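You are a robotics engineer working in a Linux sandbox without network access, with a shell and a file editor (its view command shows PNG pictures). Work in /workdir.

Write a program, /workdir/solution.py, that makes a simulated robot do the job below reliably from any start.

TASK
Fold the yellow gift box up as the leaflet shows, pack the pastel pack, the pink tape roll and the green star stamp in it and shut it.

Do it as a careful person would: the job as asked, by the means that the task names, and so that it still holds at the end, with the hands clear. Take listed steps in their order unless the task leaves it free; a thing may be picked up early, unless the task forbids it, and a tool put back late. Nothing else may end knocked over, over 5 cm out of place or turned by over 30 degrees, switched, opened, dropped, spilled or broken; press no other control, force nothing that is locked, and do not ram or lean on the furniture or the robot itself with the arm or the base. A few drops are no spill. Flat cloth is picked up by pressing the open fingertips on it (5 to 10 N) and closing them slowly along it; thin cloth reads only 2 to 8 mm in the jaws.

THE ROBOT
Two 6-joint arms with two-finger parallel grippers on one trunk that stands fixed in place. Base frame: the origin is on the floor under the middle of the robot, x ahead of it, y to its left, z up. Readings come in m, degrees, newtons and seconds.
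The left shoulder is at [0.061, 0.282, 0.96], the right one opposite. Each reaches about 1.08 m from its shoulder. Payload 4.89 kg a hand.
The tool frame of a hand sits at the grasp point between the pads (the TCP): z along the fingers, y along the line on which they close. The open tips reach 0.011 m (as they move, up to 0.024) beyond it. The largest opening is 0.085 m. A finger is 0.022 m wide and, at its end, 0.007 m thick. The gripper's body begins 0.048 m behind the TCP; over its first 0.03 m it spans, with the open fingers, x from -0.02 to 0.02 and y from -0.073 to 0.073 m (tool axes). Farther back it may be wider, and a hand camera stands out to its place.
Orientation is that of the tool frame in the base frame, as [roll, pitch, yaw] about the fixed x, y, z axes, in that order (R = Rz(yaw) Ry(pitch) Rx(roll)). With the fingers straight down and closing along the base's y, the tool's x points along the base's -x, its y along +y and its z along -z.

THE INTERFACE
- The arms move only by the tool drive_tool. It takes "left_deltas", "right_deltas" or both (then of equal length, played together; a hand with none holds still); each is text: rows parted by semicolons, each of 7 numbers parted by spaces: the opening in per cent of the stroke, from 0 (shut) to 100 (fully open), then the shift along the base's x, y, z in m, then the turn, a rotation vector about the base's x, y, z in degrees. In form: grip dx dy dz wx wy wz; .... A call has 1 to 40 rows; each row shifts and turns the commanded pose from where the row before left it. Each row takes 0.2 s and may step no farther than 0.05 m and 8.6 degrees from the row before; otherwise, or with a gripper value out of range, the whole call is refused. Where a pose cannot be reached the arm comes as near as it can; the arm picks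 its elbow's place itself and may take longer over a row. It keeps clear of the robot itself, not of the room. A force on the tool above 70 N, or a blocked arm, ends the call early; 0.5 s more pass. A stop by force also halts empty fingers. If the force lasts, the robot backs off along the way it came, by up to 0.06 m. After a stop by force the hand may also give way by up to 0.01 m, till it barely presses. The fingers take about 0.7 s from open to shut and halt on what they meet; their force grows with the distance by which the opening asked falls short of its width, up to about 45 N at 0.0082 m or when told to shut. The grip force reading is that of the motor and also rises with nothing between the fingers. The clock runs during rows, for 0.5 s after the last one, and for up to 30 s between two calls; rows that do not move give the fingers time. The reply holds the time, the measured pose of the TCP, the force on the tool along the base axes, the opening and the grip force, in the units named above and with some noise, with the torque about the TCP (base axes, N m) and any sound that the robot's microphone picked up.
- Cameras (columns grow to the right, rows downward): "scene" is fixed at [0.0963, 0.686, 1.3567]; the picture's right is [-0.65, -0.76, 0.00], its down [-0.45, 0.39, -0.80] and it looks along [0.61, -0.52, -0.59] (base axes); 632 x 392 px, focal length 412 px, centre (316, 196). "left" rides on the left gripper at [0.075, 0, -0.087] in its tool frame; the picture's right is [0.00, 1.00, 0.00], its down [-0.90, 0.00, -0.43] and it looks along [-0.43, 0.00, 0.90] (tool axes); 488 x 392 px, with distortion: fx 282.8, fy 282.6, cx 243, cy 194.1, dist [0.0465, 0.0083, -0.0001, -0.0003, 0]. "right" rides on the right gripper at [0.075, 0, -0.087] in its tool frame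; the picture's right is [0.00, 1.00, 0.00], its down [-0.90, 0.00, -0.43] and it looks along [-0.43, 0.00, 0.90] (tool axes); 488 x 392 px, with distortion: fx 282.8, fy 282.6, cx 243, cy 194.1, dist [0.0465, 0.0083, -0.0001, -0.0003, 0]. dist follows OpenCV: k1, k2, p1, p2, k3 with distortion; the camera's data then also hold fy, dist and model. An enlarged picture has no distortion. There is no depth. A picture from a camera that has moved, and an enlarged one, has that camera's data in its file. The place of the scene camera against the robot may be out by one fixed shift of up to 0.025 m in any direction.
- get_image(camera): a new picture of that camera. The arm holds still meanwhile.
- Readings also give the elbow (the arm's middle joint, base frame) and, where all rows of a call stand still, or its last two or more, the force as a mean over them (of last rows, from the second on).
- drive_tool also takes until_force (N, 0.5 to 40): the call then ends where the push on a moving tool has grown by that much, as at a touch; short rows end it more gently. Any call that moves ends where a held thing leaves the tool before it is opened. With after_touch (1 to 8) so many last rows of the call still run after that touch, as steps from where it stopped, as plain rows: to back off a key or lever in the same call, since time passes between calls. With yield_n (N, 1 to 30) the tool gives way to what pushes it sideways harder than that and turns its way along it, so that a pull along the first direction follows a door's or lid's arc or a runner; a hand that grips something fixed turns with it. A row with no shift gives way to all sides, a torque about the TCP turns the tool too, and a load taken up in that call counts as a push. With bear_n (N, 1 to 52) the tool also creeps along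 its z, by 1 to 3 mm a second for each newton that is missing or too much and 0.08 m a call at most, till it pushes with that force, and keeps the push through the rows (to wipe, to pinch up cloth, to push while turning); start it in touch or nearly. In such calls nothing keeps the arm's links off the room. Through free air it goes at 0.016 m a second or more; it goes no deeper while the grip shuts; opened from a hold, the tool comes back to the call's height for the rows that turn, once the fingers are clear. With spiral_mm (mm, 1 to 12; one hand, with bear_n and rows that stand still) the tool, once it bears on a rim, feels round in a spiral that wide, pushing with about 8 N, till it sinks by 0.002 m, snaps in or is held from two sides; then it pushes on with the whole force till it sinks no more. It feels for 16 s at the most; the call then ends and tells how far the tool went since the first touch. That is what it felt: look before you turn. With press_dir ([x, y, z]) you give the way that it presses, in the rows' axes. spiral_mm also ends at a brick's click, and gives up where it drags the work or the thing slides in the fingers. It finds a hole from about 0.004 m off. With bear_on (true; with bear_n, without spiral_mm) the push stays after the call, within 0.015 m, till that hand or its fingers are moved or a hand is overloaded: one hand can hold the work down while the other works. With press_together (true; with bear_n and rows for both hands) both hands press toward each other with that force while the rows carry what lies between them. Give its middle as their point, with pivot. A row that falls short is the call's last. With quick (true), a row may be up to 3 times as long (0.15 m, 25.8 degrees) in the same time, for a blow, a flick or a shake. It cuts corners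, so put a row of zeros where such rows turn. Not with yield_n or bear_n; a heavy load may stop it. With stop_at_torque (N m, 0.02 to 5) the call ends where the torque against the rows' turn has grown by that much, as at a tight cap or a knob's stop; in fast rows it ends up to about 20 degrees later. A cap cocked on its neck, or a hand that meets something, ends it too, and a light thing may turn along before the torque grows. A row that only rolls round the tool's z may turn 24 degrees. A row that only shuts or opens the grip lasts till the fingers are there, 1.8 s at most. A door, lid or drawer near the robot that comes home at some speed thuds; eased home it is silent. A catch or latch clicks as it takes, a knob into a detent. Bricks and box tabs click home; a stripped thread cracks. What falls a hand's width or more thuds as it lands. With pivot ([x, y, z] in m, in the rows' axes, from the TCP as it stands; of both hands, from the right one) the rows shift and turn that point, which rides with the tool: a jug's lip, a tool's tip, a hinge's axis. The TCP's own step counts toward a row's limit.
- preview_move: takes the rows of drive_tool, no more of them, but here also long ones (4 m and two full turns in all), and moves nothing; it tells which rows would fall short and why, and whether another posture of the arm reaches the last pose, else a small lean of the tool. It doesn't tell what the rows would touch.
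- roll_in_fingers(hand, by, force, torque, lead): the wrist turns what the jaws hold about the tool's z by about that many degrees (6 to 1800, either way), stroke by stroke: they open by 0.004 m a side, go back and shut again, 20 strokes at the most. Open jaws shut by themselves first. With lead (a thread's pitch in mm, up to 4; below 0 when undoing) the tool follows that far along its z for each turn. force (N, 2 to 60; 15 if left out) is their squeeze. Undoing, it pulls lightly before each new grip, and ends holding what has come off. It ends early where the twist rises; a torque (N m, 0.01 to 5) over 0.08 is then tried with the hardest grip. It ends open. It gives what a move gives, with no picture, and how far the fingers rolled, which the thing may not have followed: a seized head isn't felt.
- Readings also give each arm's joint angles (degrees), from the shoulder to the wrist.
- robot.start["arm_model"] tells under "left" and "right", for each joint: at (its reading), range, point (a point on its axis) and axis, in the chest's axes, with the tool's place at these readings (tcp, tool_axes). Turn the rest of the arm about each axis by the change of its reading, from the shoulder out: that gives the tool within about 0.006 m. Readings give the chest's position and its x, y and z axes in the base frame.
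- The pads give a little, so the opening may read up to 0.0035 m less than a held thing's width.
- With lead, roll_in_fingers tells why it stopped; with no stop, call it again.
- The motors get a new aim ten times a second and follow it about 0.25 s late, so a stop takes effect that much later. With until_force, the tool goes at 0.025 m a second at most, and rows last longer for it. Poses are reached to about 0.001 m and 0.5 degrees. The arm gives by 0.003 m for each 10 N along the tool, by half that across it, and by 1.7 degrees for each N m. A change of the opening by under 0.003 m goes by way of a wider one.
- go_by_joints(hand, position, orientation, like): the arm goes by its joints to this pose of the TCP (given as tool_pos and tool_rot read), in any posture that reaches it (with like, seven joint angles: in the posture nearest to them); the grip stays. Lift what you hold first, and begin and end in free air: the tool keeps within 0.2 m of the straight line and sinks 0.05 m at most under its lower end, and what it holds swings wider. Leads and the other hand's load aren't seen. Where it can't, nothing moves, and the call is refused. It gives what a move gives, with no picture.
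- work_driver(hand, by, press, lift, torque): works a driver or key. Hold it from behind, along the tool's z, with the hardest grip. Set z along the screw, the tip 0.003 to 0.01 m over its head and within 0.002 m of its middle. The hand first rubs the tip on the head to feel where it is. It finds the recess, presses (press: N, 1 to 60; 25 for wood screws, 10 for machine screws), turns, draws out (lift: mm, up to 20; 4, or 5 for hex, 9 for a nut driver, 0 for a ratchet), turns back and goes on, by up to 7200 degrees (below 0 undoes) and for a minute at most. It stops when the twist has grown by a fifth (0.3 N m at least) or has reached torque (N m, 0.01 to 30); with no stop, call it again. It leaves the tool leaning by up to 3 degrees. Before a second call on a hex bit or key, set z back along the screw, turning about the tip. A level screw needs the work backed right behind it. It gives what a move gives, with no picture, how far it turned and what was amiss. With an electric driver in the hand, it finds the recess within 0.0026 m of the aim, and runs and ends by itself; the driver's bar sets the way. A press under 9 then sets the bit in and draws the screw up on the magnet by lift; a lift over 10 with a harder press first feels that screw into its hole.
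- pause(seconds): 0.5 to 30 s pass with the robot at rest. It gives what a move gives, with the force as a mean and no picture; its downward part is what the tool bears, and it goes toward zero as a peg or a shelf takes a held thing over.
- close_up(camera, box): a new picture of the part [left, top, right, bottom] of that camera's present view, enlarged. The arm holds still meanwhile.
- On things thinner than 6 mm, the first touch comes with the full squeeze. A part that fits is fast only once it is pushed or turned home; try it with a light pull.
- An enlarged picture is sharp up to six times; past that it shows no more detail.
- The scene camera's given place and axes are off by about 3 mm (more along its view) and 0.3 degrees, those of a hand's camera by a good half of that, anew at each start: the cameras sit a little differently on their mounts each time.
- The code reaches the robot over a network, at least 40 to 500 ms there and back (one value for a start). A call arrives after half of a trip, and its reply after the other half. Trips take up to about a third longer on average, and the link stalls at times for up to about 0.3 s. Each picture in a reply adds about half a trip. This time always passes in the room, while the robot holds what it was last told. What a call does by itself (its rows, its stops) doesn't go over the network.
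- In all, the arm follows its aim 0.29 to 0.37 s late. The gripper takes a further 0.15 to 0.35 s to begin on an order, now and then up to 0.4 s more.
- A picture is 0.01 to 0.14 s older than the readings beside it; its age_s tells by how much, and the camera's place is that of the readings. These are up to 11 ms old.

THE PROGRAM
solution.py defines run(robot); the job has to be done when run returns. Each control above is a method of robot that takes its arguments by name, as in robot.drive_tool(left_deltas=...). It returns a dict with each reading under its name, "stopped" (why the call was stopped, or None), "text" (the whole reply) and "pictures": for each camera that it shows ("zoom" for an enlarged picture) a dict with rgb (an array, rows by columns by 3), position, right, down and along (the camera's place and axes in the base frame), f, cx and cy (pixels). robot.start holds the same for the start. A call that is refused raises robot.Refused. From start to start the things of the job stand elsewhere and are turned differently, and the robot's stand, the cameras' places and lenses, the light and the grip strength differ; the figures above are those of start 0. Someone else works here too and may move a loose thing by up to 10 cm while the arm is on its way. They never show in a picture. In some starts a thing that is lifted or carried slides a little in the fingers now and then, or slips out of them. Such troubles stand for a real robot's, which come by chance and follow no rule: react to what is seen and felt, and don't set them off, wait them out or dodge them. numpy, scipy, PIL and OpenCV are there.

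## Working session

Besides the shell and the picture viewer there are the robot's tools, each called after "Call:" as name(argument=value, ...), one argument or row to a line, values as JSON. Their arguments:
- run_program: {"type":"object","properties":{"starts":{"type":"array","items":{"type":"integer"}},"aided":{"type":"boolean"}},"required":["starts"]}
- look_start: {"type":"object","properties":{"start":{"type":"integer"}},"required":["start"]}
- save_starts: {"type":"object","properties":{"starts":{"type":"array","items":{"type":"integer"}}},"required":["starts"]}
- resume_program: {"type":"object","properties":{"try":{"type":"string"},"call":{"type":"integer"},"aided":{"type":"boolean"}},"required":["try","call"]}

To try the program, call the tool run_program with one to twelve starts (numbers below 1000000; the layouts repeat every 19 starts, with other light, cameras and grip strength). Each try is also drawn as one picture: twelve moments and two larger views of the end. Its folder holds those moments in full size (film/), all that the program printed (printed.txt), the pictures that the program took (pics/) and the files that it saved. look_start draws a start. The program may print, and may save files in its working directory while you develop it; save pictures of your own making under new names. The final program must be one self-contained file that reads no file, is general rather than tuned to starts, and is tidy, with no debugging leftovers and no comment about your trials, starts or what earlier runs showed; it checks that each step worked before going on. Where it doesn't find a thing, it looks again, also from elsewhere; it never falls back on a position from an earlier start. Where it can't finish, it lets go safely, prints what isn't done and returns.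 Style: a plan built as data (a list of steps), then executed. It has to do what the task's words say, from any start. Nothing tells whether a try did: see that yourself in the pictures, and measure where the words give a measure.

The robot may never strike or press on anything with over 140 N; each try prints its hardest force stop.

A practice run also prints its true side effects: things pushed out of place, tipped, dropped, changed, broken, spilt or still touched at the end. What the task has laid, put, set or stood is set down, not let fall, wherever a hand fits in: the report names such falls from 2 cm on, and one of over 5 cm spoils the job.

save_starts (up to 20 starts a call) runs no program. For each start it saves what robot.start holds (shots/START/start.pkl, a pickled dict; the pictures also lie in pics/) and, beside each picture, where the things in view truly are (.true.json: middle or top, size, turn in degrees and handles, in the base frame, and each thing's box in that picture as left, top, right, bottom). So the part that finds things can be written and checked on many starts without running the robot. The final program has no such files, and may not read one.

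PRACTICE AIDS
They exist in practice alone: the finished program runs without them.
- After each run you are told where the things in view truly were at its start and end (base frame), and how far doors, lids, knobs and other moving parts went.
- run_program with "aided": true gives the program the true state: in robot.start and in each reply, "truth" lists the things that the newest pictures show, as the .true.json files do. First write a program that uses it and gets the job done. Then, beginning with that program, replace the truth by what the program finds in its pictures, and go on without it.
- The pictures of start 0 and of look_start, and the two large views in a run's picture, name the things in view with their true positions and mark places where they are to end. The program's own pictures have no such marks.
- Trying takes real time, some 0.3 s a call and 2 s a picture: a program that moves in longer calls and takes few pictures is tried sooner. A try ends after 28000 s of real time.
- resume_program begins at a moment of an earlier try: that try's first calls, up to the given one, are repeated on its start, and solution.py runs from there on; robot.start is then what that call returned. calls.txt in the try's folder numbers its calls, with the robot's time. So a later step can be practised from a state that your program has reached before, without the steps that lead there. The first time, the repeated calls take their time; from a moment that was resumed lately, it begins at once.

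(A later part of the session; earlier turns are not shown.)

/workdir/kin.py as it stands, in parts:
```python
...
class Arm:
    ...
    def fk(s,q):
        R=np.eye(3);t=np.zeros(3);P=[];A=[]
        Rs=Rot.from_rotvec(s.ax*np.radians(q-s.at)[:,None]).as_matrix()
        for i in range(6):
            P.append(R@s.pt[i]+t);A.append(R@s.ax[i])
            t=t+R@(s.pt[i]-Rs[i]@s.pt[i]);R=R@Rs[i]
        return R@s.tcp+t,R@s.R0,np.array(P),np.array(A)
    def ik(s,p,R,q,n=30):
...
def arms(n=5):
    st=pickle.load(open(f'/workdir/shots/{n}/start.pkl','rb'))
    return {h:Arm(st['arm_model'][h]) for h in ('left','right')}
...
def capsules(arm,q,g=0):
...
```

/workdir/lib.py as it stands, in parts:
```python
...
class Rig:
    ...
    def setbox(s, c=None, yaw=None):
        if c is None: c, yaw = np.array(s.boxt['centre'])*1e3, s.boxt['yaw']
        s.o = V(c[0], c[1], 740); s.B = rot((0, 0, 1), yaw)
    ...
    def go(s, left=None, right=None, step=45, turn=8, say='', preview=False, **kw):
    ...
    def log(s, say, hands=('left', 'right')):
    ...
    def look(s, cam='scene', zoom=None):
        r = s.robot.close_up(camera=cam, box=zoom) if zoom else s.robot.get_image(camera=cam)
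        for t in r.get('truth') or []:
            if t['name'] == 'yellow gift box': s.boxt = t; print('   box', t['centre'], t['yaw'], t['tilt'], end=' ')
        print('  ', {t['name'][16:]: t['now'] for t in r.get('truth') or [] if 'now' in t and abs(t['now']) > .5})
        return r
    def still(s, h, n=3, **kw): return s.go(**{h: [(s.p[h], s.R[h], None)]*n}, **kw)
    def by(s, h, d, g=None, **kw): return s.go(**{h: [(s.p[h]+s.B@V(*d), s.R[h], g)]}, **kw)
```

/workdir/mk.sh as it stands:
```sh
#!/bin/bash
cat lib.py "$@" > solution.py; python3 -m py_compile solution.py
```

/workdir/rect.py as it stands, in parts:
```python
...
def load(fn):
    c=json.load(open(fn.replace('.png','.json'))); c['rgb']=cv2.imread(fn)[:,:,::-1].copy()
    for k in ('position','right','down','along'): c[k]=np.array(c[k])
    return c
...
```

View /workdir/tmp/a.png

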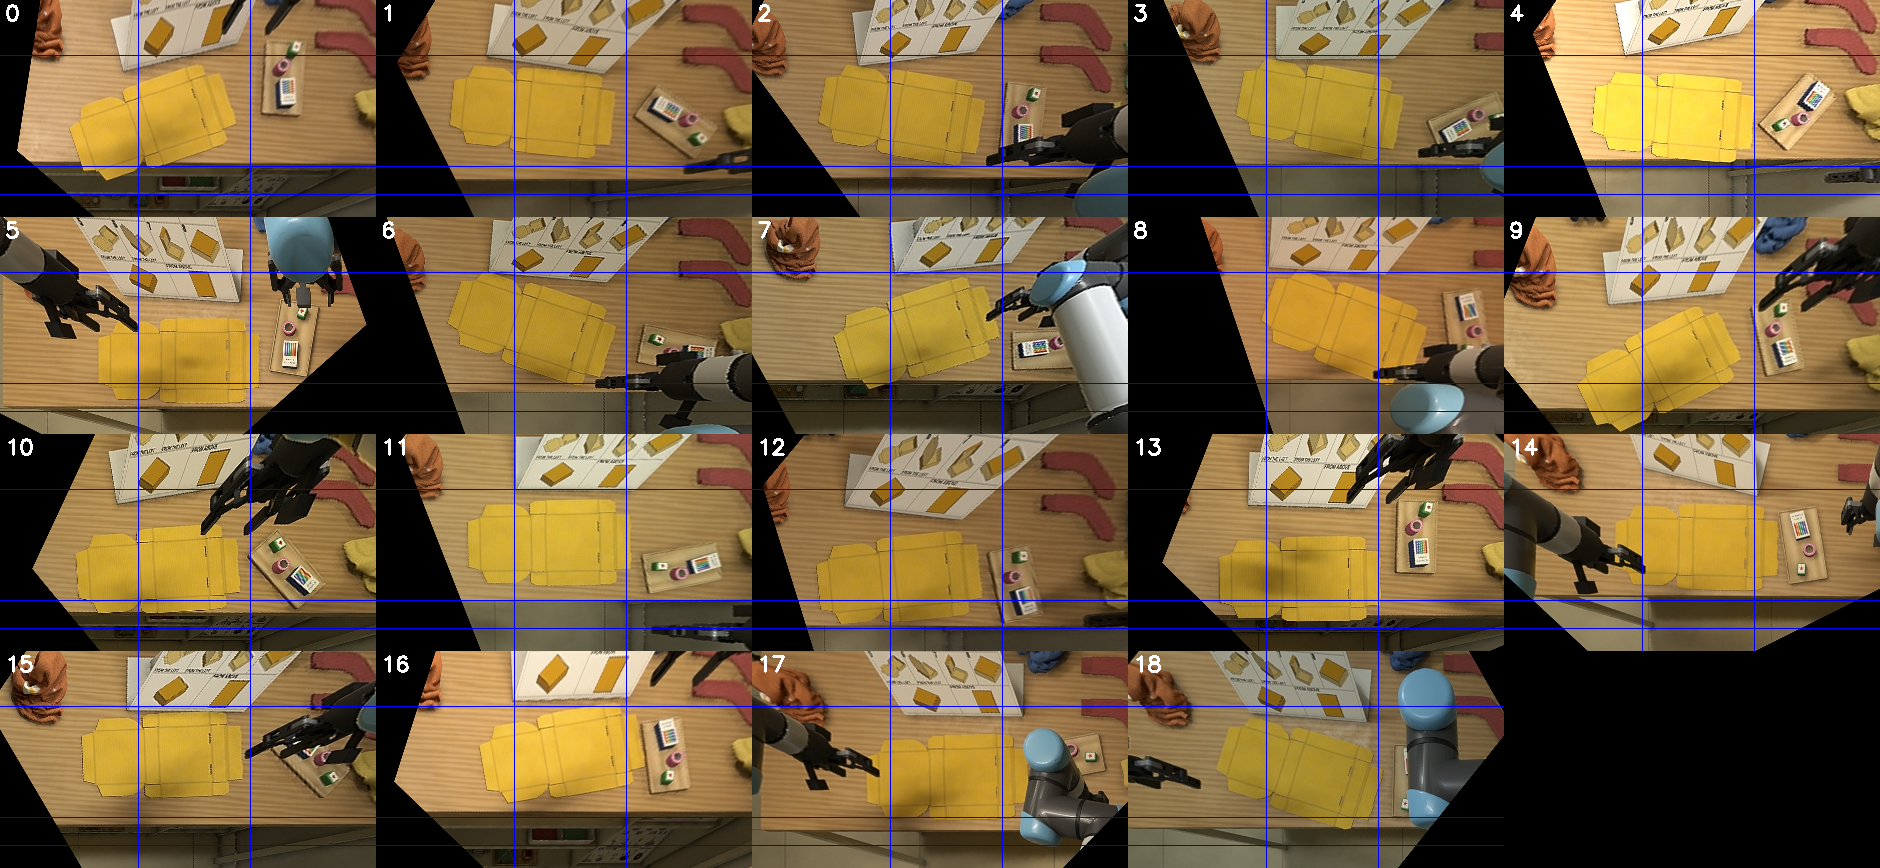

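```bash
cd /workdir
cat > ex/e5.py <<'E'
def run(robot):
    s=Rig(robot); s.setbox((680,185),0); P=s.pose
    Rr=dict(x=(-1,0,0),at=(-11,0,24))
    def arc(r,a,du=0): return P((du-101.5-r*np.cos(np.radians(a)),-10,1.3+r*np.sin(np.radians(a))),**Rr)
    s.still('left',5,bear_n=40,bear_on=True,press_dir=[0,0,-1],say='bear')
    s.by('right',(0,0,-.7),say='press')
    s.go(right=[arc(43,-3)],step=3,say='push'); s.log('')
    for a in (8,16,24,32,40):
        s.go(right=[arc(43,a-4),arc(43,a)],say='crank%d'%a); s.look('right')
    s.go(right=[arc(60,50),arc(70,10),arc(60,3)],say='off')
    s.look('right')
E
./mk.sh ex/e5.py
```

```text
(no output)
```

Call:
resume_program(
  try="008_start5",
  call=3,
  aided=true,
)

```text
start 5: the program ran to its end; ended at 26 s after 15 calls; force stops 0; side effects: gift box is still touched; picture: runs/011_start5/film.png
truly, at the start (base frame, m): yellow gift box middle [0.68, 0.185, 0.741], turned 0.0 degrees; pastel pack middle [0.695, -0.135, 0.754], turned 87.0 degrees; yellow gift box inside top [0.68, 0.187, 0.743], turned 0.0 degrees; pink tape roll middle [0.787, -0.13, 0.754], turned 81.0 degrees; green star stamp middle [0.843, -0.177, 0.755], turned 69.0 degrees; yellow gift box left side middle [0.553, 0.186, 0.741], turned to 0.0 degrees (shut 90.0, open 0.0); yellow gift box left back ear middle [0.553, 0.307, 0.741], turned to 0.0 degrees (shut 90.0, open 0.0); yellow gift box back wall middle [0.68, 0.308, 0.741], turned to -0.0 degrees (shut 90.0, open 0.0); wooden board middle [0.759, -0.145, 0.745], turned 81.0 degrees; yellow gift box left front ear middle [0.553, 0.063, 0.741], turned to -0.0 degrees (shut 90.0, open 0.0); yellow gift box front wall middle [0.68, 0.063, 0.741], turned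 to -0.0 degrees (shut 90.0, open 0.0); yellow gift box left lid wing middle [0.563, 0.428, 0.741], turned to 0.0 degrees (shut 90.0, open 0.0); yellow gift box lid middle [0.68, 0.425, 0.741], turned to 0.0 degrees (shut 90.0, open 0.0); yellow gift box right side middle [0.807, 0.185, 0.741], turned to 0.0 degrees (shut 90.0, open 0.0); yellow gift box right back ear middle [0.807, 0.307, 0.741], turned to 0.0 degrees (shut 90.0, open 0.0); yellow gift box wall top middle [0.68, 0.034, 0.741], turned to -0.0 degrees (shut 90.0, open 0.0)
truly, at the end (base frame, m): yellow gift box middle [0.685, 0.186, 0.741], turned 0.0 degrees; pastel pack middle [0.695, -0.135, 0.754], turned 87.0 degrees; yellow gift box inside top [0.685, 0.188, 0.743], turned 0.0 degrees; pink tape roll middle [0.787, -0.13, 0.754], turned 81.0 degrees; green star stamp middle [0.843, -0.177, 0.755], turned 69.0 degrees; yellow gift box left side middle [0.558, 0.186, 0.746], turned to 11.0 degrees (shut 90.0, open 0.0); yellow gift box back wall middle [0.685, 0.308, 0.741], turned to 0.1 degrees (shut 90.0, open 0.0); yellow gift box left front ear middle [0.559, 0.063, 0.746], turned to 0.0 degrees (shut 90.0, open 0.0); yellow gift box right side middle [0.812, 0.186, 0.742], turned to 0.1 degrees (shut 90.0, open 0.0); yellow gift box left back ear middle [0.558, 0.307, 0.746], turned to 0.2 degrees (shut 90.0, open 0.0); yellow gift box front wall middle [0.685, 0.064, 0.742], turned to 0.0 degrees (shut 90.0, open 0.0); yellow gift box right back ear middle [0.812, 0.308, 0.742], turned to 0.1 degrees (shut 90.0, open 0.0); yellow gift box wall top middle [0.685, 0.035, 0.742], turned to -0.0 degrees (shut 90.0, open 0.0); yellow gift box right front ear middle [0.812, 0.064, 0.742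], turned to -0.0 degrees (shut 90.0, open 0.0); yellow gift box inner wall middle [0.685, 0.006, 0.742], turned to -0.0 degrees (shut 90.0, open 0.0); yellow gift box lid middle [0.684, 0.425, 0.742], turned to -0.1 degrees (shut 90.0, open 0.0)
truly, parts that move: yellow gift box left side turns from 90 (shut) to 0 (open) degrees: 0 at the start, 0 to 32.1 on the way, 11 at the end; yellow gift box left back ear turns from 90 (shut) to 0 (open) degrees: 0 at the start, 0 to 0.2 on the way, 0.2 at the end; yellow gift box back wall turns from 90 (shut) to 0 (open) degrees: -0 at the start, -0 to 0.1 on the way, 0.1 at the end; yellow gift box left front ear turns from 90 (shut) to 0 (open) degrees: -0 at the start, -0 to -0 on the way, 0 at the end; yellow gift box front wall turns from 90 (shut) to 0 (open) degrees: -0 at the start, -0 to 0.1 on the way, 0 at the end; yellow gift box left lid wing turns from 90 (shut) to 0 (open) degrees: 0 at the start, 0 to 0 on the way, 0 at the end; yellow gift box lid turns from 90 (shut) to 0 (open) degrees: 0 at the start, -0.1 to 0 on the way, -0.1 at the end; yellow gift box right side turns from 90 (shut) to 0 (open) degrees: 0 at the start, 0 to 0.1 on the way, 0.1 at the end
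[bear] t=10.2 rt=5 | l tip[ 0.1 19.7  6.1] F[-11.3  -0.4  40.3] err[ 0.   0.  -0.1] w0.0 
[press] t=12.3 rt=9 | r tip[-167.8   -9.6   -0.1] F[-0.8  0.6  2.8] err[0.3 0.3 0.4] w0.1 
[push] t=14.2 rt=15 | r tip[-160.2   -9.5    0. ] F[-16.4  -3.7   8.2] err[-4.5  0.6  1. ] w0.1 
[] t=14.2 rt=15 | l tip[ 2.8 20.6  6. ] F[-3.7  0.4 38.4] err[ 2.4  0.8 -0.1] w0.0 | r tip[-160.2   -9.5    0. ] F[-16.4  -3.7   8.2] err[-4.5  0.6  1. ] w0.1 
[crank8] t=15.7 rt=20 | r tip[-159.7   -9.3    3.3] F[-12.6  -1.5  -1. ] err[-4.2  0.8 -4. ] w0.1 
   box [0.683, 0.186, 0.741] 0.0 0    {'left side': 4.0}
[crank16] t=17.6 rt=26 | r tip[-158.8   -9.5    9. ] F[-12.4  -0.6  -1.4] err[-4.6  0.6 -4.2] w0.1 
   box [0.684, 0.186, 0.741] 0.0 0    {'left side': 10.2}
[crank24] t=19.4 rt=32 | r tip[-156.8   -9.3   14.4] F[-13.2  -0.5  -2.6] err[-4.6  0.8 -4.4] w0.1 
   box [0.684, 0.186, 0.741] 0.0 0    {'left side': 16.4}
[crank32] t=21.3 rt=37 | r tip[-154.4   -9.7   21. ] F[-16.    0.2   0.4] err[-5.   0.4 -3.1] w0.1 
   box [0.685, 0.186, 0.741] 0.0 0    {'left side': 24.4}
[crank40] t=23.3 rt=42 | r tip[-151.2   -9.9   27. ] F[-15.7  -2.1   3.5] err[-5.4  0.2 -1.9] w0.1 
   box [0.685, 0.186, 0.741] 0.0 0    {'left side': 32.1}
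[off] t=25.5 rt=49 | r tip[-170.8   -9.5    3.2] F[0.6 0.4 0. ] err[ 1.6  0.5 -1.2] w0.1 
   box [0.685, 0.186, 0.741] 0.0 0    {'left side': 11.0}
```

```bash
cd /workdir
head -8 runs/010_start5/printed.txt
```

```text
[approach] t=4.0 rt=4 | l tip[-0.3 60.3 12.8] F[-0.8  0.2 -0.7] err[-0.2  0.4  0.8] w0.0 | r tip[-222.8   -9.7  -16.2] F[-0.4 -0.4  0.4] err[-0.1  0.4  1.6] w0.0 
[bear] t=6.2 rt=8 | l tip[-0.1 60.4  6.7] F[-1.5 -0.2  7.3] err[-0.1  0.5 -5.4] w0.0 
[drag] t=9.3 rt=15 | l tip[-48.1  61.1   6.9] F[ 4.5 -0.3  7.8] err[1.9 0.7 0.3] w0.0 
[bear] t=11.5 rt=18 | l tip[-48.1  61.1   6.6] F[-0.4  0.2 24. ] err[-0.1  0.  -0.4] w0.0 
   box [0.65, 0.184, 0.741] 0.0 0    {}
   box [0.65, 0.184, 0.741] 0.0 0    {}
[under] t=13.7 rt=25 | r tip[-149.8   -9.5  -15.1] F[-3.2 -0.4  0.5] err[-1.6  0.6  1.1] w0.0 
[to 5] t=16.1 rt=28 | r tip[-150.   -10.    -5.1] F[-1.8 -0.6 -3.6] err[-0.7  0.1 -0.7] w0.0 
```

```bash
cd /workdir
mkdir -p src; cat > src/a_core.py <<'E'
"""Fold a roll-end gift box from its flat blank, pack three things in it and shut it.

Lengths are in mm and angles in degrees, except at the robot's interface.
The box frame lies on the table under the middle of the base panel: u runs
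across the box (away from the robot), v from the front wall to the lid, z up.
"""
from collections import namedtuple

import cv2
import numpy as np
from scipy.optimize import least_squares
from scipy.spatial.transform import Rotation

HANDS = ("left", "right")


class Trouble(Exception):
    """A step did not have the effect that it should have."""


# ---------------------------------------------------------------- geometry

def vec(*parts):
    return np.array(parts, float)


U, V, UP = vec(1, 0, 0), vec(0, 1, 0), vec(0, 0, 1)


def unit(a):
    return np.asarray(a, float) / np.linalg.norm(a)


def sin(deg):
    return np.sin(np.radians(deg))


def cos(deg):
    return np.cos(np.radians(deg))


def turn(axis, deg):
    return Rotation.from_rotvec(unit(axis) * np.radians(deg)).as_matrix()


def rotvec(matrix):
    return np.degrees(Rotation.from_matrix(matrix).as_rotvec())


def aim(fingers, camera_side):
    """Tool axes with z along `fingers` and x as near to `camera_side` as can be."""
    z = unit(fingers)
    x = unit(camera_side - z * (camera_side @ z))
    return np.column_stack([x, np.cross(z, x), z])


def leaning(toward, deg):
    """Direction of the fingers when the wrist leans by `deg` toward a level direction."""
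    return -UP * cos(deg) - unit(toward) * sin(deg)


def sweep(start, end, step):
    """Values from just after `start` up to `end`, at most `step` apart."""
    return np.linspace(start, end, max(1, int(np.ceil(abs(end - start) / step))) + 1)[1:]


# ---------------------------------------------------------------- the hands

STROKE = 85.0
PAD_HALF_WIDTH, PAD_THICK, FINGER_THICK = 11.0, 6.5, 13.0

# A pose of the TCP, the opening there (None: as it is) and the longest row on the way to it.
Way = namedtuple("Way", "pos rot gap step", defaults=(None, 45.0))


def tip_depth(gap):
    """How far the fingertips reach beyond the TCP at this opening."""
    return 24 + 57 * (np.sqrt(1 - (gap / 114 - 0.103) ** 2) - 0.9947)


class Frame:
    """A level frame on the table."""

    def __init__(self, origin, yaw):
        self.origin, self.yaw = np.array(origin, float), float(yaw)
        self.axes = turn(UP, yaw)

    def to_base(self, point):
        return self.origin + np.asarray(point, float) @ self.axes.T

    def from_base(self, point):
        return (point - self.origin) @ self.axes

    def way(self, point, rot, gap=0.0, spot=(0, 0), step=45.0):
        """The waypoint that puts a spot (tool x, y) of the fingertips' end on a point of this frame."""
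        rot = self.axes @ rot
        return Way(self.to_base(point) - rot @ vec(*spot, tip_depth(gap)), rot, gap, step)


class Arms:
    """Turns waypoints into the rows of drive_tool and keeps track of the commanded poses."""

    def __init__(self, robot):
        self.robot, self.reading = robot, robot.start
        self.command = {hand: Way(*self.pose(hand), self.opening(hand)) for hand in HANDS}

    def pose(self, hand):
        return (1000 * vec(*self.reading[hand + "_tool_pos"]),
                Rotation.from_euler("xyz", self.reading[hand + "_tool_rot"], degrees=True).as_matrix())

    def opening(self, hand):
        return float(np.clip(1000 * self.reading[hand + "_gripper_width"], 0, STROKE))

    def force(self, hand):
        return vec(*self.reading[hand + "_contact_force"])

    def tip(self, hand, spot=(0, 0)):
        pos, rot = self.pose(hand)
        return pos + rot @ vec(*spot, tip_depth(self.opening(hand)))

    def shifted(self, hand, by=(0, 0, 0), gap=None, step=45.0):
        """The commanded pose, shifted along the base's axes."""
        return Way(self.command[hand].pos + by, self.command[hand].rot, gap, step)

    def _poses(self, hand, ways):
        last, poses = self.command[hand], []
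        for way in ways:
            gap = last.gap if way.gap is None else way.gap
            shift, twist = way.pos - last.pos, rotvec(way.rot @ last.rot.T)
            roll = np.linalg.norm(np.cross(twist, last.rot[:, 2])) < 1e-3 and np.linalg.norm(shift) < 1e-3
            count = max(1, int(np.ceil(max(np.linalg.norm(shift) / way.step,
                                           np.linalg.norm(twist) / (22 if roll else 8.3)))))
            for part in np.arange(1, count + 1) / count:
                rot = Rotation.from_rotvec(np.radians(twist * part)).as_matrix() @ last.rot
                poses.append(Way(last.pos + shift * part, rot, gap))
            last = poses[-1]
        return poses

    def move(self, ways, **options):
        """Play the waypoints of one or both hands; tells whether a force ended the move."""
        poses = {hand: self._poses(hand, hand_ways) for hand, hand_ways in ways.items()}
        count = max(map(len, poses.values()))
        for first in range(0, count, 40):
            rows = {}
            for hand, path in poses.items():
                path += path[-1:] * (count - len(path))
                chain = [self.command[hand]] + path[first:first + 40]
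                rows[hand + "_deltas"] = "; ".join(
                    "%.1f %.5f %.5f %.5f %.3f %.3f %.3f"
                    % (100 * b.gap / STROKE, *(b.pos - a.pos) / 1000, *rotvec(b.rot @ a.rot.T))
                    for a, b in zip(chain, chain[1:]))
                self.command[hand] = chain[-1]
            self.reading = self.robot.drive_tool(**rows, **options)
            fell_short = "out of reach" in self.reading["text"]
            if self.reading["stopped"] or fell_short:
                for hand in poses:
                    self.command[hand] = Way(*self.pose(hand), self.command[hand].gap)
                if fell_short:
                    raise Trouble("a hand fell short of its pose")
                if "until_force" not in options:
                    raise Trouble(self.reading["stopped"])
                return True
        return False
E
cat > src/d_fold.py <<'E'


# ---------------------------------------------------------------- folding

CARD = 2.7
AXIS = CARD / 2
SHOULDERS = {"left": vec(60, 420, 0), "right": vec(60, -420, 0)}
UPRIGHT = aim(-UP, -U)
CLEAR = 110


class Job:
    def __init__(self, robot):
        self.robot, self.arms = robot, Arms(robot)
        self.box = None

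    def move(self, options=None, **ways):
        return self.arms.move(ways, **(options or {}))

    def rise(self, hand, height=CLEAR):
        """The waypoint straight above the hand with its tips at least this high."""
        command = self.arms.command[hand]
        low = self.box.from_base(command.pos + command.rot[:, 2] * tip_depth(command.gap))[2]
        return self.arms.shifted(hand, UP * max(0, height - low))

    def park(self, hand):
        side = 1 if hand == "left" else -1
        return [self.rise(hand), self.box.way((-100, 260 * side, 200), UPRIGHT)]

    def homeward(self, hand, point):
        """The level direction from a point of the box to this arm's shoulder, in the box frame."""
        way = self.box.from_base(SHOULDERS[hand]) - vec(*point, 0)
        return unit(vec(*way[:2], 0))

    def holding(self, hand, point, toward=None, lean=30, depth=9):
        """Waypoints that bring the shut fingers down on a point of the card and press it to the table."""
        toward = self.homeward(hand, point) if toward is None else toward
        rot = aim(leaning(toward, lean), toward)
        rot = aim(leaning(toward, lean), -toward) if toward @ U > 0.5 else rot
        spot = (-PAD_HALF_WIDTH * np.sign(rot[2, 0]), 0)
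        at = lambda z, step: self.box.way((*point, z), rot, spot=spot, step=step)
        return [self.rise(hand), at(CLEAR, 45), at(14, 45), at(CARD - depth, 5)]

    def crank(self, hand, hinge, out, length, rot, spot, push=8, to=42):
        """Lift a flat flap: the fingertip presses on its edge and carries it round by friction.

        It ends on the table again, just outside the edge, which the crease now keeps in the air.
        """
        def nose(radius, angle, step=45):
            point = hinge + radius * (out * cos(angle) + UP * sin(angle)) + UP * AXIS
            return self.box.way(point, rot, spot=spot, step=step)

        def on_table(radius, z, step):
            return self.box.way(hinge + out * radius + UP * z, rot, spot=spot, step=step)

        return ([on_table(length + 6, CLEAR, 45), on_table(length + 6, 10, 45), on_table(length + 6, -1.5, 4),
                 on_table(length + 6, -1.5, 4), on_table(length - push, -1.5, 4), on_table(length - push, -1.5, 4)]
                + [nose(length - push, angle) for angle in sweep(0, to, 300 / length)]
                + [nose(length + 8, to + 2), nose(length + 14, to / 2), on_table(length + 8, 2, 45)])

    def over(self, hinge, out, length, rot, spot, peak, start=14, margin=11):
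        """Take a flap whose edge is off the table up and over to `peak` degrees."""
        ways = []
        for angle in [start, *sweep(start, peak, 400 / length)]:
            along, outside = out * cos(angle) + UP * sin(angle), out * sin(angle) - UP * cos(angle)
            point = hinge + UP * AXIS + outside * AXIS
            point = point + (along * length - UP * margin if angle < 90 else along * (length - margin))
            ways.append(self.box.way(point, rot, spot=spot))
        return ways

    def fold_flap(self, hinge, out, length, peak):
        """With the left hand: raise a flat flap and bend it over so far that it stays upright."""
        rot = aim(-UP, -U if abs(out @ U) > 0.5 else V)
        spot = (-PAD_HALF_WIDTH * np.sign(out @ rot[:, 0]), 0)
        self.move(left=[self.rise("left")] + self.crank("left", hinge, out, length, rot, spot))
        self.peek('cranked')
        self.move(left=self.over(hinge, out, length, rot, spot, peak))
        self.peek('peak')
        self.move(left=self.over(hinge, out, length, rot, spot, 100, start=peak)[1:] + [self.box.way(hinge + out * 15 + UP * 45, rot, spot=spot), self.box.way(hinge + out * 15 + UP * CLEAR, rot, spot=spot)])
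        self.peek('done')

    def near_side(self):
        self.move(left=[self.rise("left"), self.box.way((-165, 60, CLEAR), UPRIGHT)], right=self.holding("right", (0, -55)))
        self.fold_flap(vec(-101.5, 45, 0), -U, 51, 165)

    def shift_box(self, hand, grip, rot, thick, target):
        """Pinch a standing wall at `grip` and slide the box to the frame `target`."""
        self.move(**{hand: [self.rise(hand), self.box.way(grip + UP * 80, rot, 40), self.box.way(grip, rot, 40, step=25)]})
        self.move(**{hand: [self.arms.shifted(hand, gap=0)]})
        away = Frame(self.box.origin + self.box.axes @ V * 25, self.box.yaw)
        self.move(**{hand: [away.way(grip, rot, 0, step=15), target.way(grip, rot, 0, step=15)]})
        self.box = target
        self.move(**{hand: [self.arms.shifted(hand, gap=30)]})

    def draw_near(self):
        x, y, z = self.box.origin
        self.home = self.box
        self.move(right=[self.rise("right"), self.box.way((-40, -120, CLEAR), self.box.axes.T @ self.arms.command["right"].rot)])
        target = Frame((max(min(x - 45, 740), x - 95), max(y + 45, 180), z), 0)
        self.shift_box("left", vec(-101.5, 30, 22), aim(-UP, V), CARD, target)
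        self.move(left=[self.rise("left")])
        self.locate()

    def far_side(self):
        self.move(left=[self.rise("left"), self.box.way((170, 60, CLEAR), UPRIGHT)])
        self.move(right=self.holding("right", (-30, -40)))
        self.fold_flap(vec(101.5, 30, 0), U, 51, 165)

    def ear_ways(self, side, end, rot, peak=152):
        """Swing an ear in round its upright crease. side: -1 near, 1 far; end: -1 front, 1 back."""
        hinge, ways = vec(101.5 * side, 93.5 * end, 27), []
        corners = [rot @ vec(a * w, b * t, -back) for a in (-1, 1) for b in (-1, 1)
                   for w, t, back in ((PAD_HALF_WIDTH, PAD_THICK, 0), (PAD_HALF_WIDTH, PAD_THICK, 24), (8, FINGER_THICK, 7), (8, FINGER_THICK, 24))]
        for angle in [-15, *sweep(-15, peak, 12)]:
            along = V * end * cos(angle) - U * side * sin(angle)
            outside = U * side * cos(angle) + V * end * sin(angle)
            reach = max(-corner @ outside for corner in corners)
            ways.append(self.box.way(hinge + along * 38 + outside * (AXIS + reach), rot))
        above = lambda way: way._replace(pos=way.pos + UP * 55)
        return [above(ways[0])] + ways + ways[-2:-5:-1] + [above(ways[-4])]

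    def back_ears(self):
        for side in (1, -1):
            self.move(left=self.ear_ways(side, 1, UPRIGHT))
            self.peek('ear')

    def front_ears(self):
        self.move(right=[self.rise("right"), self.box.way((-60, -160, CLEAR), aim(leaning(-U, 20), -U))], left=[self.rise("left")])
        self.move(left=self.holding("left", (0, 45), toward=V, lean=25, depth=7))
        for side in (-1, 1):
            toward = self.homeward("right", (100 * side, -100))
            self.move(right=self.ear_ways(side, -1, aim(leaning(toward, 25 if side > 0 else 10), toward)))
            self.peek('ear', 'right')
E
cat > dev.py <<'E'


import time, json
np.set_printoptions(precision=1, suppress=True, linewidth=170)
class Spy:
    def __init__(s, robot): s.r=robot; s.start=robot.start; s.Refused=robot.Refused; s.job=None; s.n=0; s.t0=time.time(); s.quiet=False
    def __getattr__(s, name):
        def call(**kw):
            r=getattr(s.r,name)(**kw); s.n+=1
            if name=='drive_tool' and s.job.box is not None and not s.quiet:
                a=s.job.arms; a.reading=r; b=s.job.box; out=' #%d t%.0f'%(s.n,r['t'])
                for h in HANDS:
                    if h+'_deltas' in kw or np.linalg.norm(a.force(h))>60:
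                        out+=' %s%s F%s e%s w%.1f'%(h[0],b.from_base(a.tip(h)),a.force(h)@b.axes,(a.pose(h)[0]-a.command[h].pos)@b.axes,a.opening(h))
                extra=[l[:200] if 'as much as was asked' not in l else 'TOUCH' for l in r['text'].split('\n') if not l.startswith(('left_','right_','t:','chest','left joints','right joints'))]
                print(' '.join(out.split()).replace('[ ','['),*extra)
            return r
        return call
SHORT=lambda n:''.join(w[0] for w in n[16:].split())+('f' if 'flap' in n else '')
def truth_box(job,r):
    T={t['name']:t for t in r.get('truth') or []}
    b=T.get('yellow gift box')
    if not b: return None,T
    c=np.array(b['centre'])*1e3; yaw=b['yaw']
    ax=[(t['axis'],np.array(t['pivot'])*1e3) for n,t in T.items() if n.endswith('box back wall') or n.endswith('box front wall')]
    if len(ax)==2:
        d=ax[0][1]-ax[1][1]; y2=(np.degrees(np.arctan2(-d[0],d[1]))+90)%180-90; yaw=np.clip(y2,yaw-.5,yaw+.5)
    return Frame((c[0],c[1],740),yaw),T
def peek(job,say='',cam='left',zoom=None):
    if getattr(job.robot,'dry',0): return
    r=job.robot.close_up(camera=cam,box=zoom) if zoom else job.robot.get_image(camera=cam)
    f,T=truth_box(job,r)
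    print('  >',say,'' if f is None else 'off%s yaw%+.1f tilt%d'%(job.box.from_base(f.origin)[:2],f.yaw-job.box.yaw,T['yellow gift box']['tilt']),' '.join('%s=%.0f'%(SHORT(n),t['now']) for n,t in T.items() if abs(t.get('now',0))>.9))
    return r
def locate(job):
    if getattr(job.robot,'dry',0): return
    for cam in ('left','right','scene'):
        f,T=truth_box(job,job.robot.get_image(camera=cam))
        if f: break
    print('  locate',f.origin[:2],round(f.yaw,1),'' if job.box is None else job.box.from_base(f.origin)[:2]); job.box=f
Job.peek=peek; Job.locate=locate
def state(job):
    return json.dumps(dict(cmd={h:[np.round(c.pos,2).tolist(),np.round(rotvec(c.rot),3).tolist(),round(c.gap,1)] for h,c in job.arms.command.items()},
        frames={k:[np.round(v.origin,1).tolist(),round(v.yaw,2)] for k,v in vars(job).items() if isinstance(v,Frame)}))
def devrun(robot,steps,st=None,n0=0):
    spy=Spy(robot); job=Job(spy); spy.job=job; spy.n=n0; spy.dry=getattr(robot,'is_dry',0) is True; spy.quiet=spy.dry
    if st:
        for h,(p,r,g) in st['cmd'].items(): job.arms.command[h]=Way(np.array(p),Rotation.from_rotvec(np.radians(r)).as_matrix(),g)
        for k,(o,y) in st['frames'].items(): setattr(job,k,Frame(o,y))
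    else: job.box=truth_box(job,robot.start)[0]
    S={}
    for s in steps:
        name=s if isinstance(s,str) else s.__name__
        S[name]=dict(n=spy.n,**json.loads(state(job)))
        if spy.dry: robot.stage=name
        else: print('== %s #%d rt%.0f'%(name,spy.n,time.time()-spy.t0)); json.dump(S,open('states.json','w'))
        try: getattr(job,s)() if isinstance(s,str) else s(job)
        except Trouble as e: print('TROUBLE',e); break
    S['END']=dict(n=spy.n,**json.loads(state(job)))
    if not spy.dry: json.dump(S,open('states.json','w'))
E
cat > dry.py <<'E'
import sys,pickle,json,numpy as np,importlib.util
from scipy.spatial.transform import Rotation as Rot
from kin import *
class Dry:
    is_dry=True
    class Refused(Exception): pass
    def __init__(s,n,box=None):
        s.start=pickle.load(open(f'shots/{n}/start.pkl','rb')); s.A=arms(n); s.q={h:s.A[h].at.copy() for h in s.A}
        T={t['name']:t for c in ('scene','left','right') for t in json.load(open(f'shots/{n}/pics/000_{c}.true.json'))['things']}
        if box: T={k:v for k,v in T.items() if 'pivot' not in v}; T['yellow gift box'].update(centre=[box[0]/1e3,box[1]/1e3,.741],yaw=box[2])
        s.start['truth']=list(T.values()); s.p={h:s.A[h].fk(s.q[h])[:2] for h in s.A}; s.g={h:100 for h in s.A}; s.t=0; s.stat={}; s.stage=''
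    def drive_tool(s,left_deltas=None,right_deltas=None,**kw):
        rows={h:[np.array(r.split(),float) for r in d.split(';')] for h,d in (('left',left_deltas),('right',right_deltas)) if d}
        st=s.stat.setdefault(s.stage,dict(gap=999,el=999,w2=999,fail=0,t=0))
        for k in range(len(list(rows.values())[0])):
            for h in rows:
                r=rows[h][k]; assert np.linalg.norm(r[1:4])<=.05; p,R=s.p[h]; s.p[h]=(p+r[1:4]*1e3,Rot.from_rotvec(np.radians(r[4:])).as_matrix()@R); s.g[h]=r[0]
                s.q[h],ok=s.A[h].ik(*s.p[h],s.q[h],40)
                if not ok: st['fail']+=1; st['why']=(h,np.round(s.q[h]).tolist())
                st['el']=min(st['el'],s.q[h][2]); st['w2']=min(st['w2'],abs(s.q[h][4]),170-abs(s.q[h][4]))
            g,w=gap(*[capsules(s.A[h],s.q[h],s.g[h]) for h in s.A],True)
            if g<st['gap']: st['gap']=g; st['pair']=tuple(map(int,w))
            st['t']+=.2
        st['t']+=1.2
        r=dict(s.start,stopped=None,text='')
        for h in s.A:
            r[h+'_tool_pos']=s.p[h][0]/1e3; r[h+'_tool_rot']=Rot.from_matrix(s.p[h][1]).as_euler('xyz',degrees=True); r[h+'_gripper_width']=s.g[h]*.00085
            r[h+'_joint angles']=np.insert(s.q[h],2,0)
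        return r
if __name__=='__main__':
    sp=importlib.util.spec_from_file_location('sol','solution.py'); m=importlib.util.module_from_spec(sp); sp.loader.exec_module(m)
    cases=[(int(a),None) for a in sys.argv[1:]] or [(n,None) for n in (0,1,5,7,8,9,12,16)]+[(1,(835,290,-15)),(8,(835,50,20)),(8,(680,50,25))]
    R={}
    for n,b in cases:
        d=Dry(n,b); m.devrun(d,m.STEPS)
        for k,v in d.stat.items(): R.setdefault(k,[]).append(v)
    print(' '*14,*['%-8s'%(n if not b else 'x') for n,b in cases])
    for k,vs in R.items():
        w=min(vs,key=lambda v:v['gap'])
        print('%-14s'%k,*['%3.0f/%-3.0f%s'%(v['gap'],v['el'],'!' if v['fail'] else ' ') for v in vs],w.get('pair'),'w2 %.0f t %.0f'%(min(v['w2'] for v in vs),vs[0]['t']),*[v['why'] for v in vs if v['fail']][:1])
E
cat > b.py <<'E'
"""b.py step1,step2 [run_no:stage] [extra.py] -> solution.py"""
import sys,glob,json,py_compile
src=''.join(open(f).read() for f in sorted(glob.glob('src/*.py')))+open('dev.py').read()
st,n0=None,0
for a in sys.argv[2:]:
    if a.endswith('.py'): src+='\n'+open(a).read()
    else:
        r,k=a.split(':'); d=glob.glob('runs/%03d_*'%int(r))[0]; st=json.load(open(glob.glob(d+'/**/states.json',recursive=True)[0]))[k]; n0=st['n']; print('resume',d[5:],n0)
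steps=', '.join(s[1:] if s[0]=='@' else repr(s) for s in sys.argv[1].split(','))
open('solution.py','w').write(src+f'\nSTEPS=[{steps}]\ndef run(robot): devrun(robot,STEPS,{st},{n0})\n'); py_compile.compile('solution.py',doraise=True)
E
python3 b.py near_side,draw_near,far_side,back_ears,front_ears; time python3 dry.py
```

```text
               0        1        5        7        8        9        12       16       x        x        x       
near_side        0/45    15/46    12/83    -0/48    19/81    -1/62    10/64     1/56    24/30    -0/67    -0/92   (8, 8) w2 80 t 21
draw_near       37/45    43/47    40/84    35/49    45/83    31/62    40/65    38/57    49/31    15/68    15/96   (8, 5) w2 80 t 14
far_side        46/46    46/43    46/70    46/41    46/36    46/69    46/67    45/36    46/44    46/34    46/67   (6, 7) w2 80 t 23
back_ears       29/61    29/59    30/82    27/58    24/54    33/82    34/82    24/54    30/59    24/53    28/79   (8, 8) w2 80 t 12
front_ears      45/25    44/22    46/70    43/36    39/54    49/52    50/50    39/51    46/2  !  39/53    44/77   (8, 8) w2 65 t 21 ('right', [29.0, 86.0, 2.0, 110.0, 85.0, -10.0])
real	0m3.422s
user	0m3.248s
sys	0m0.119s
```

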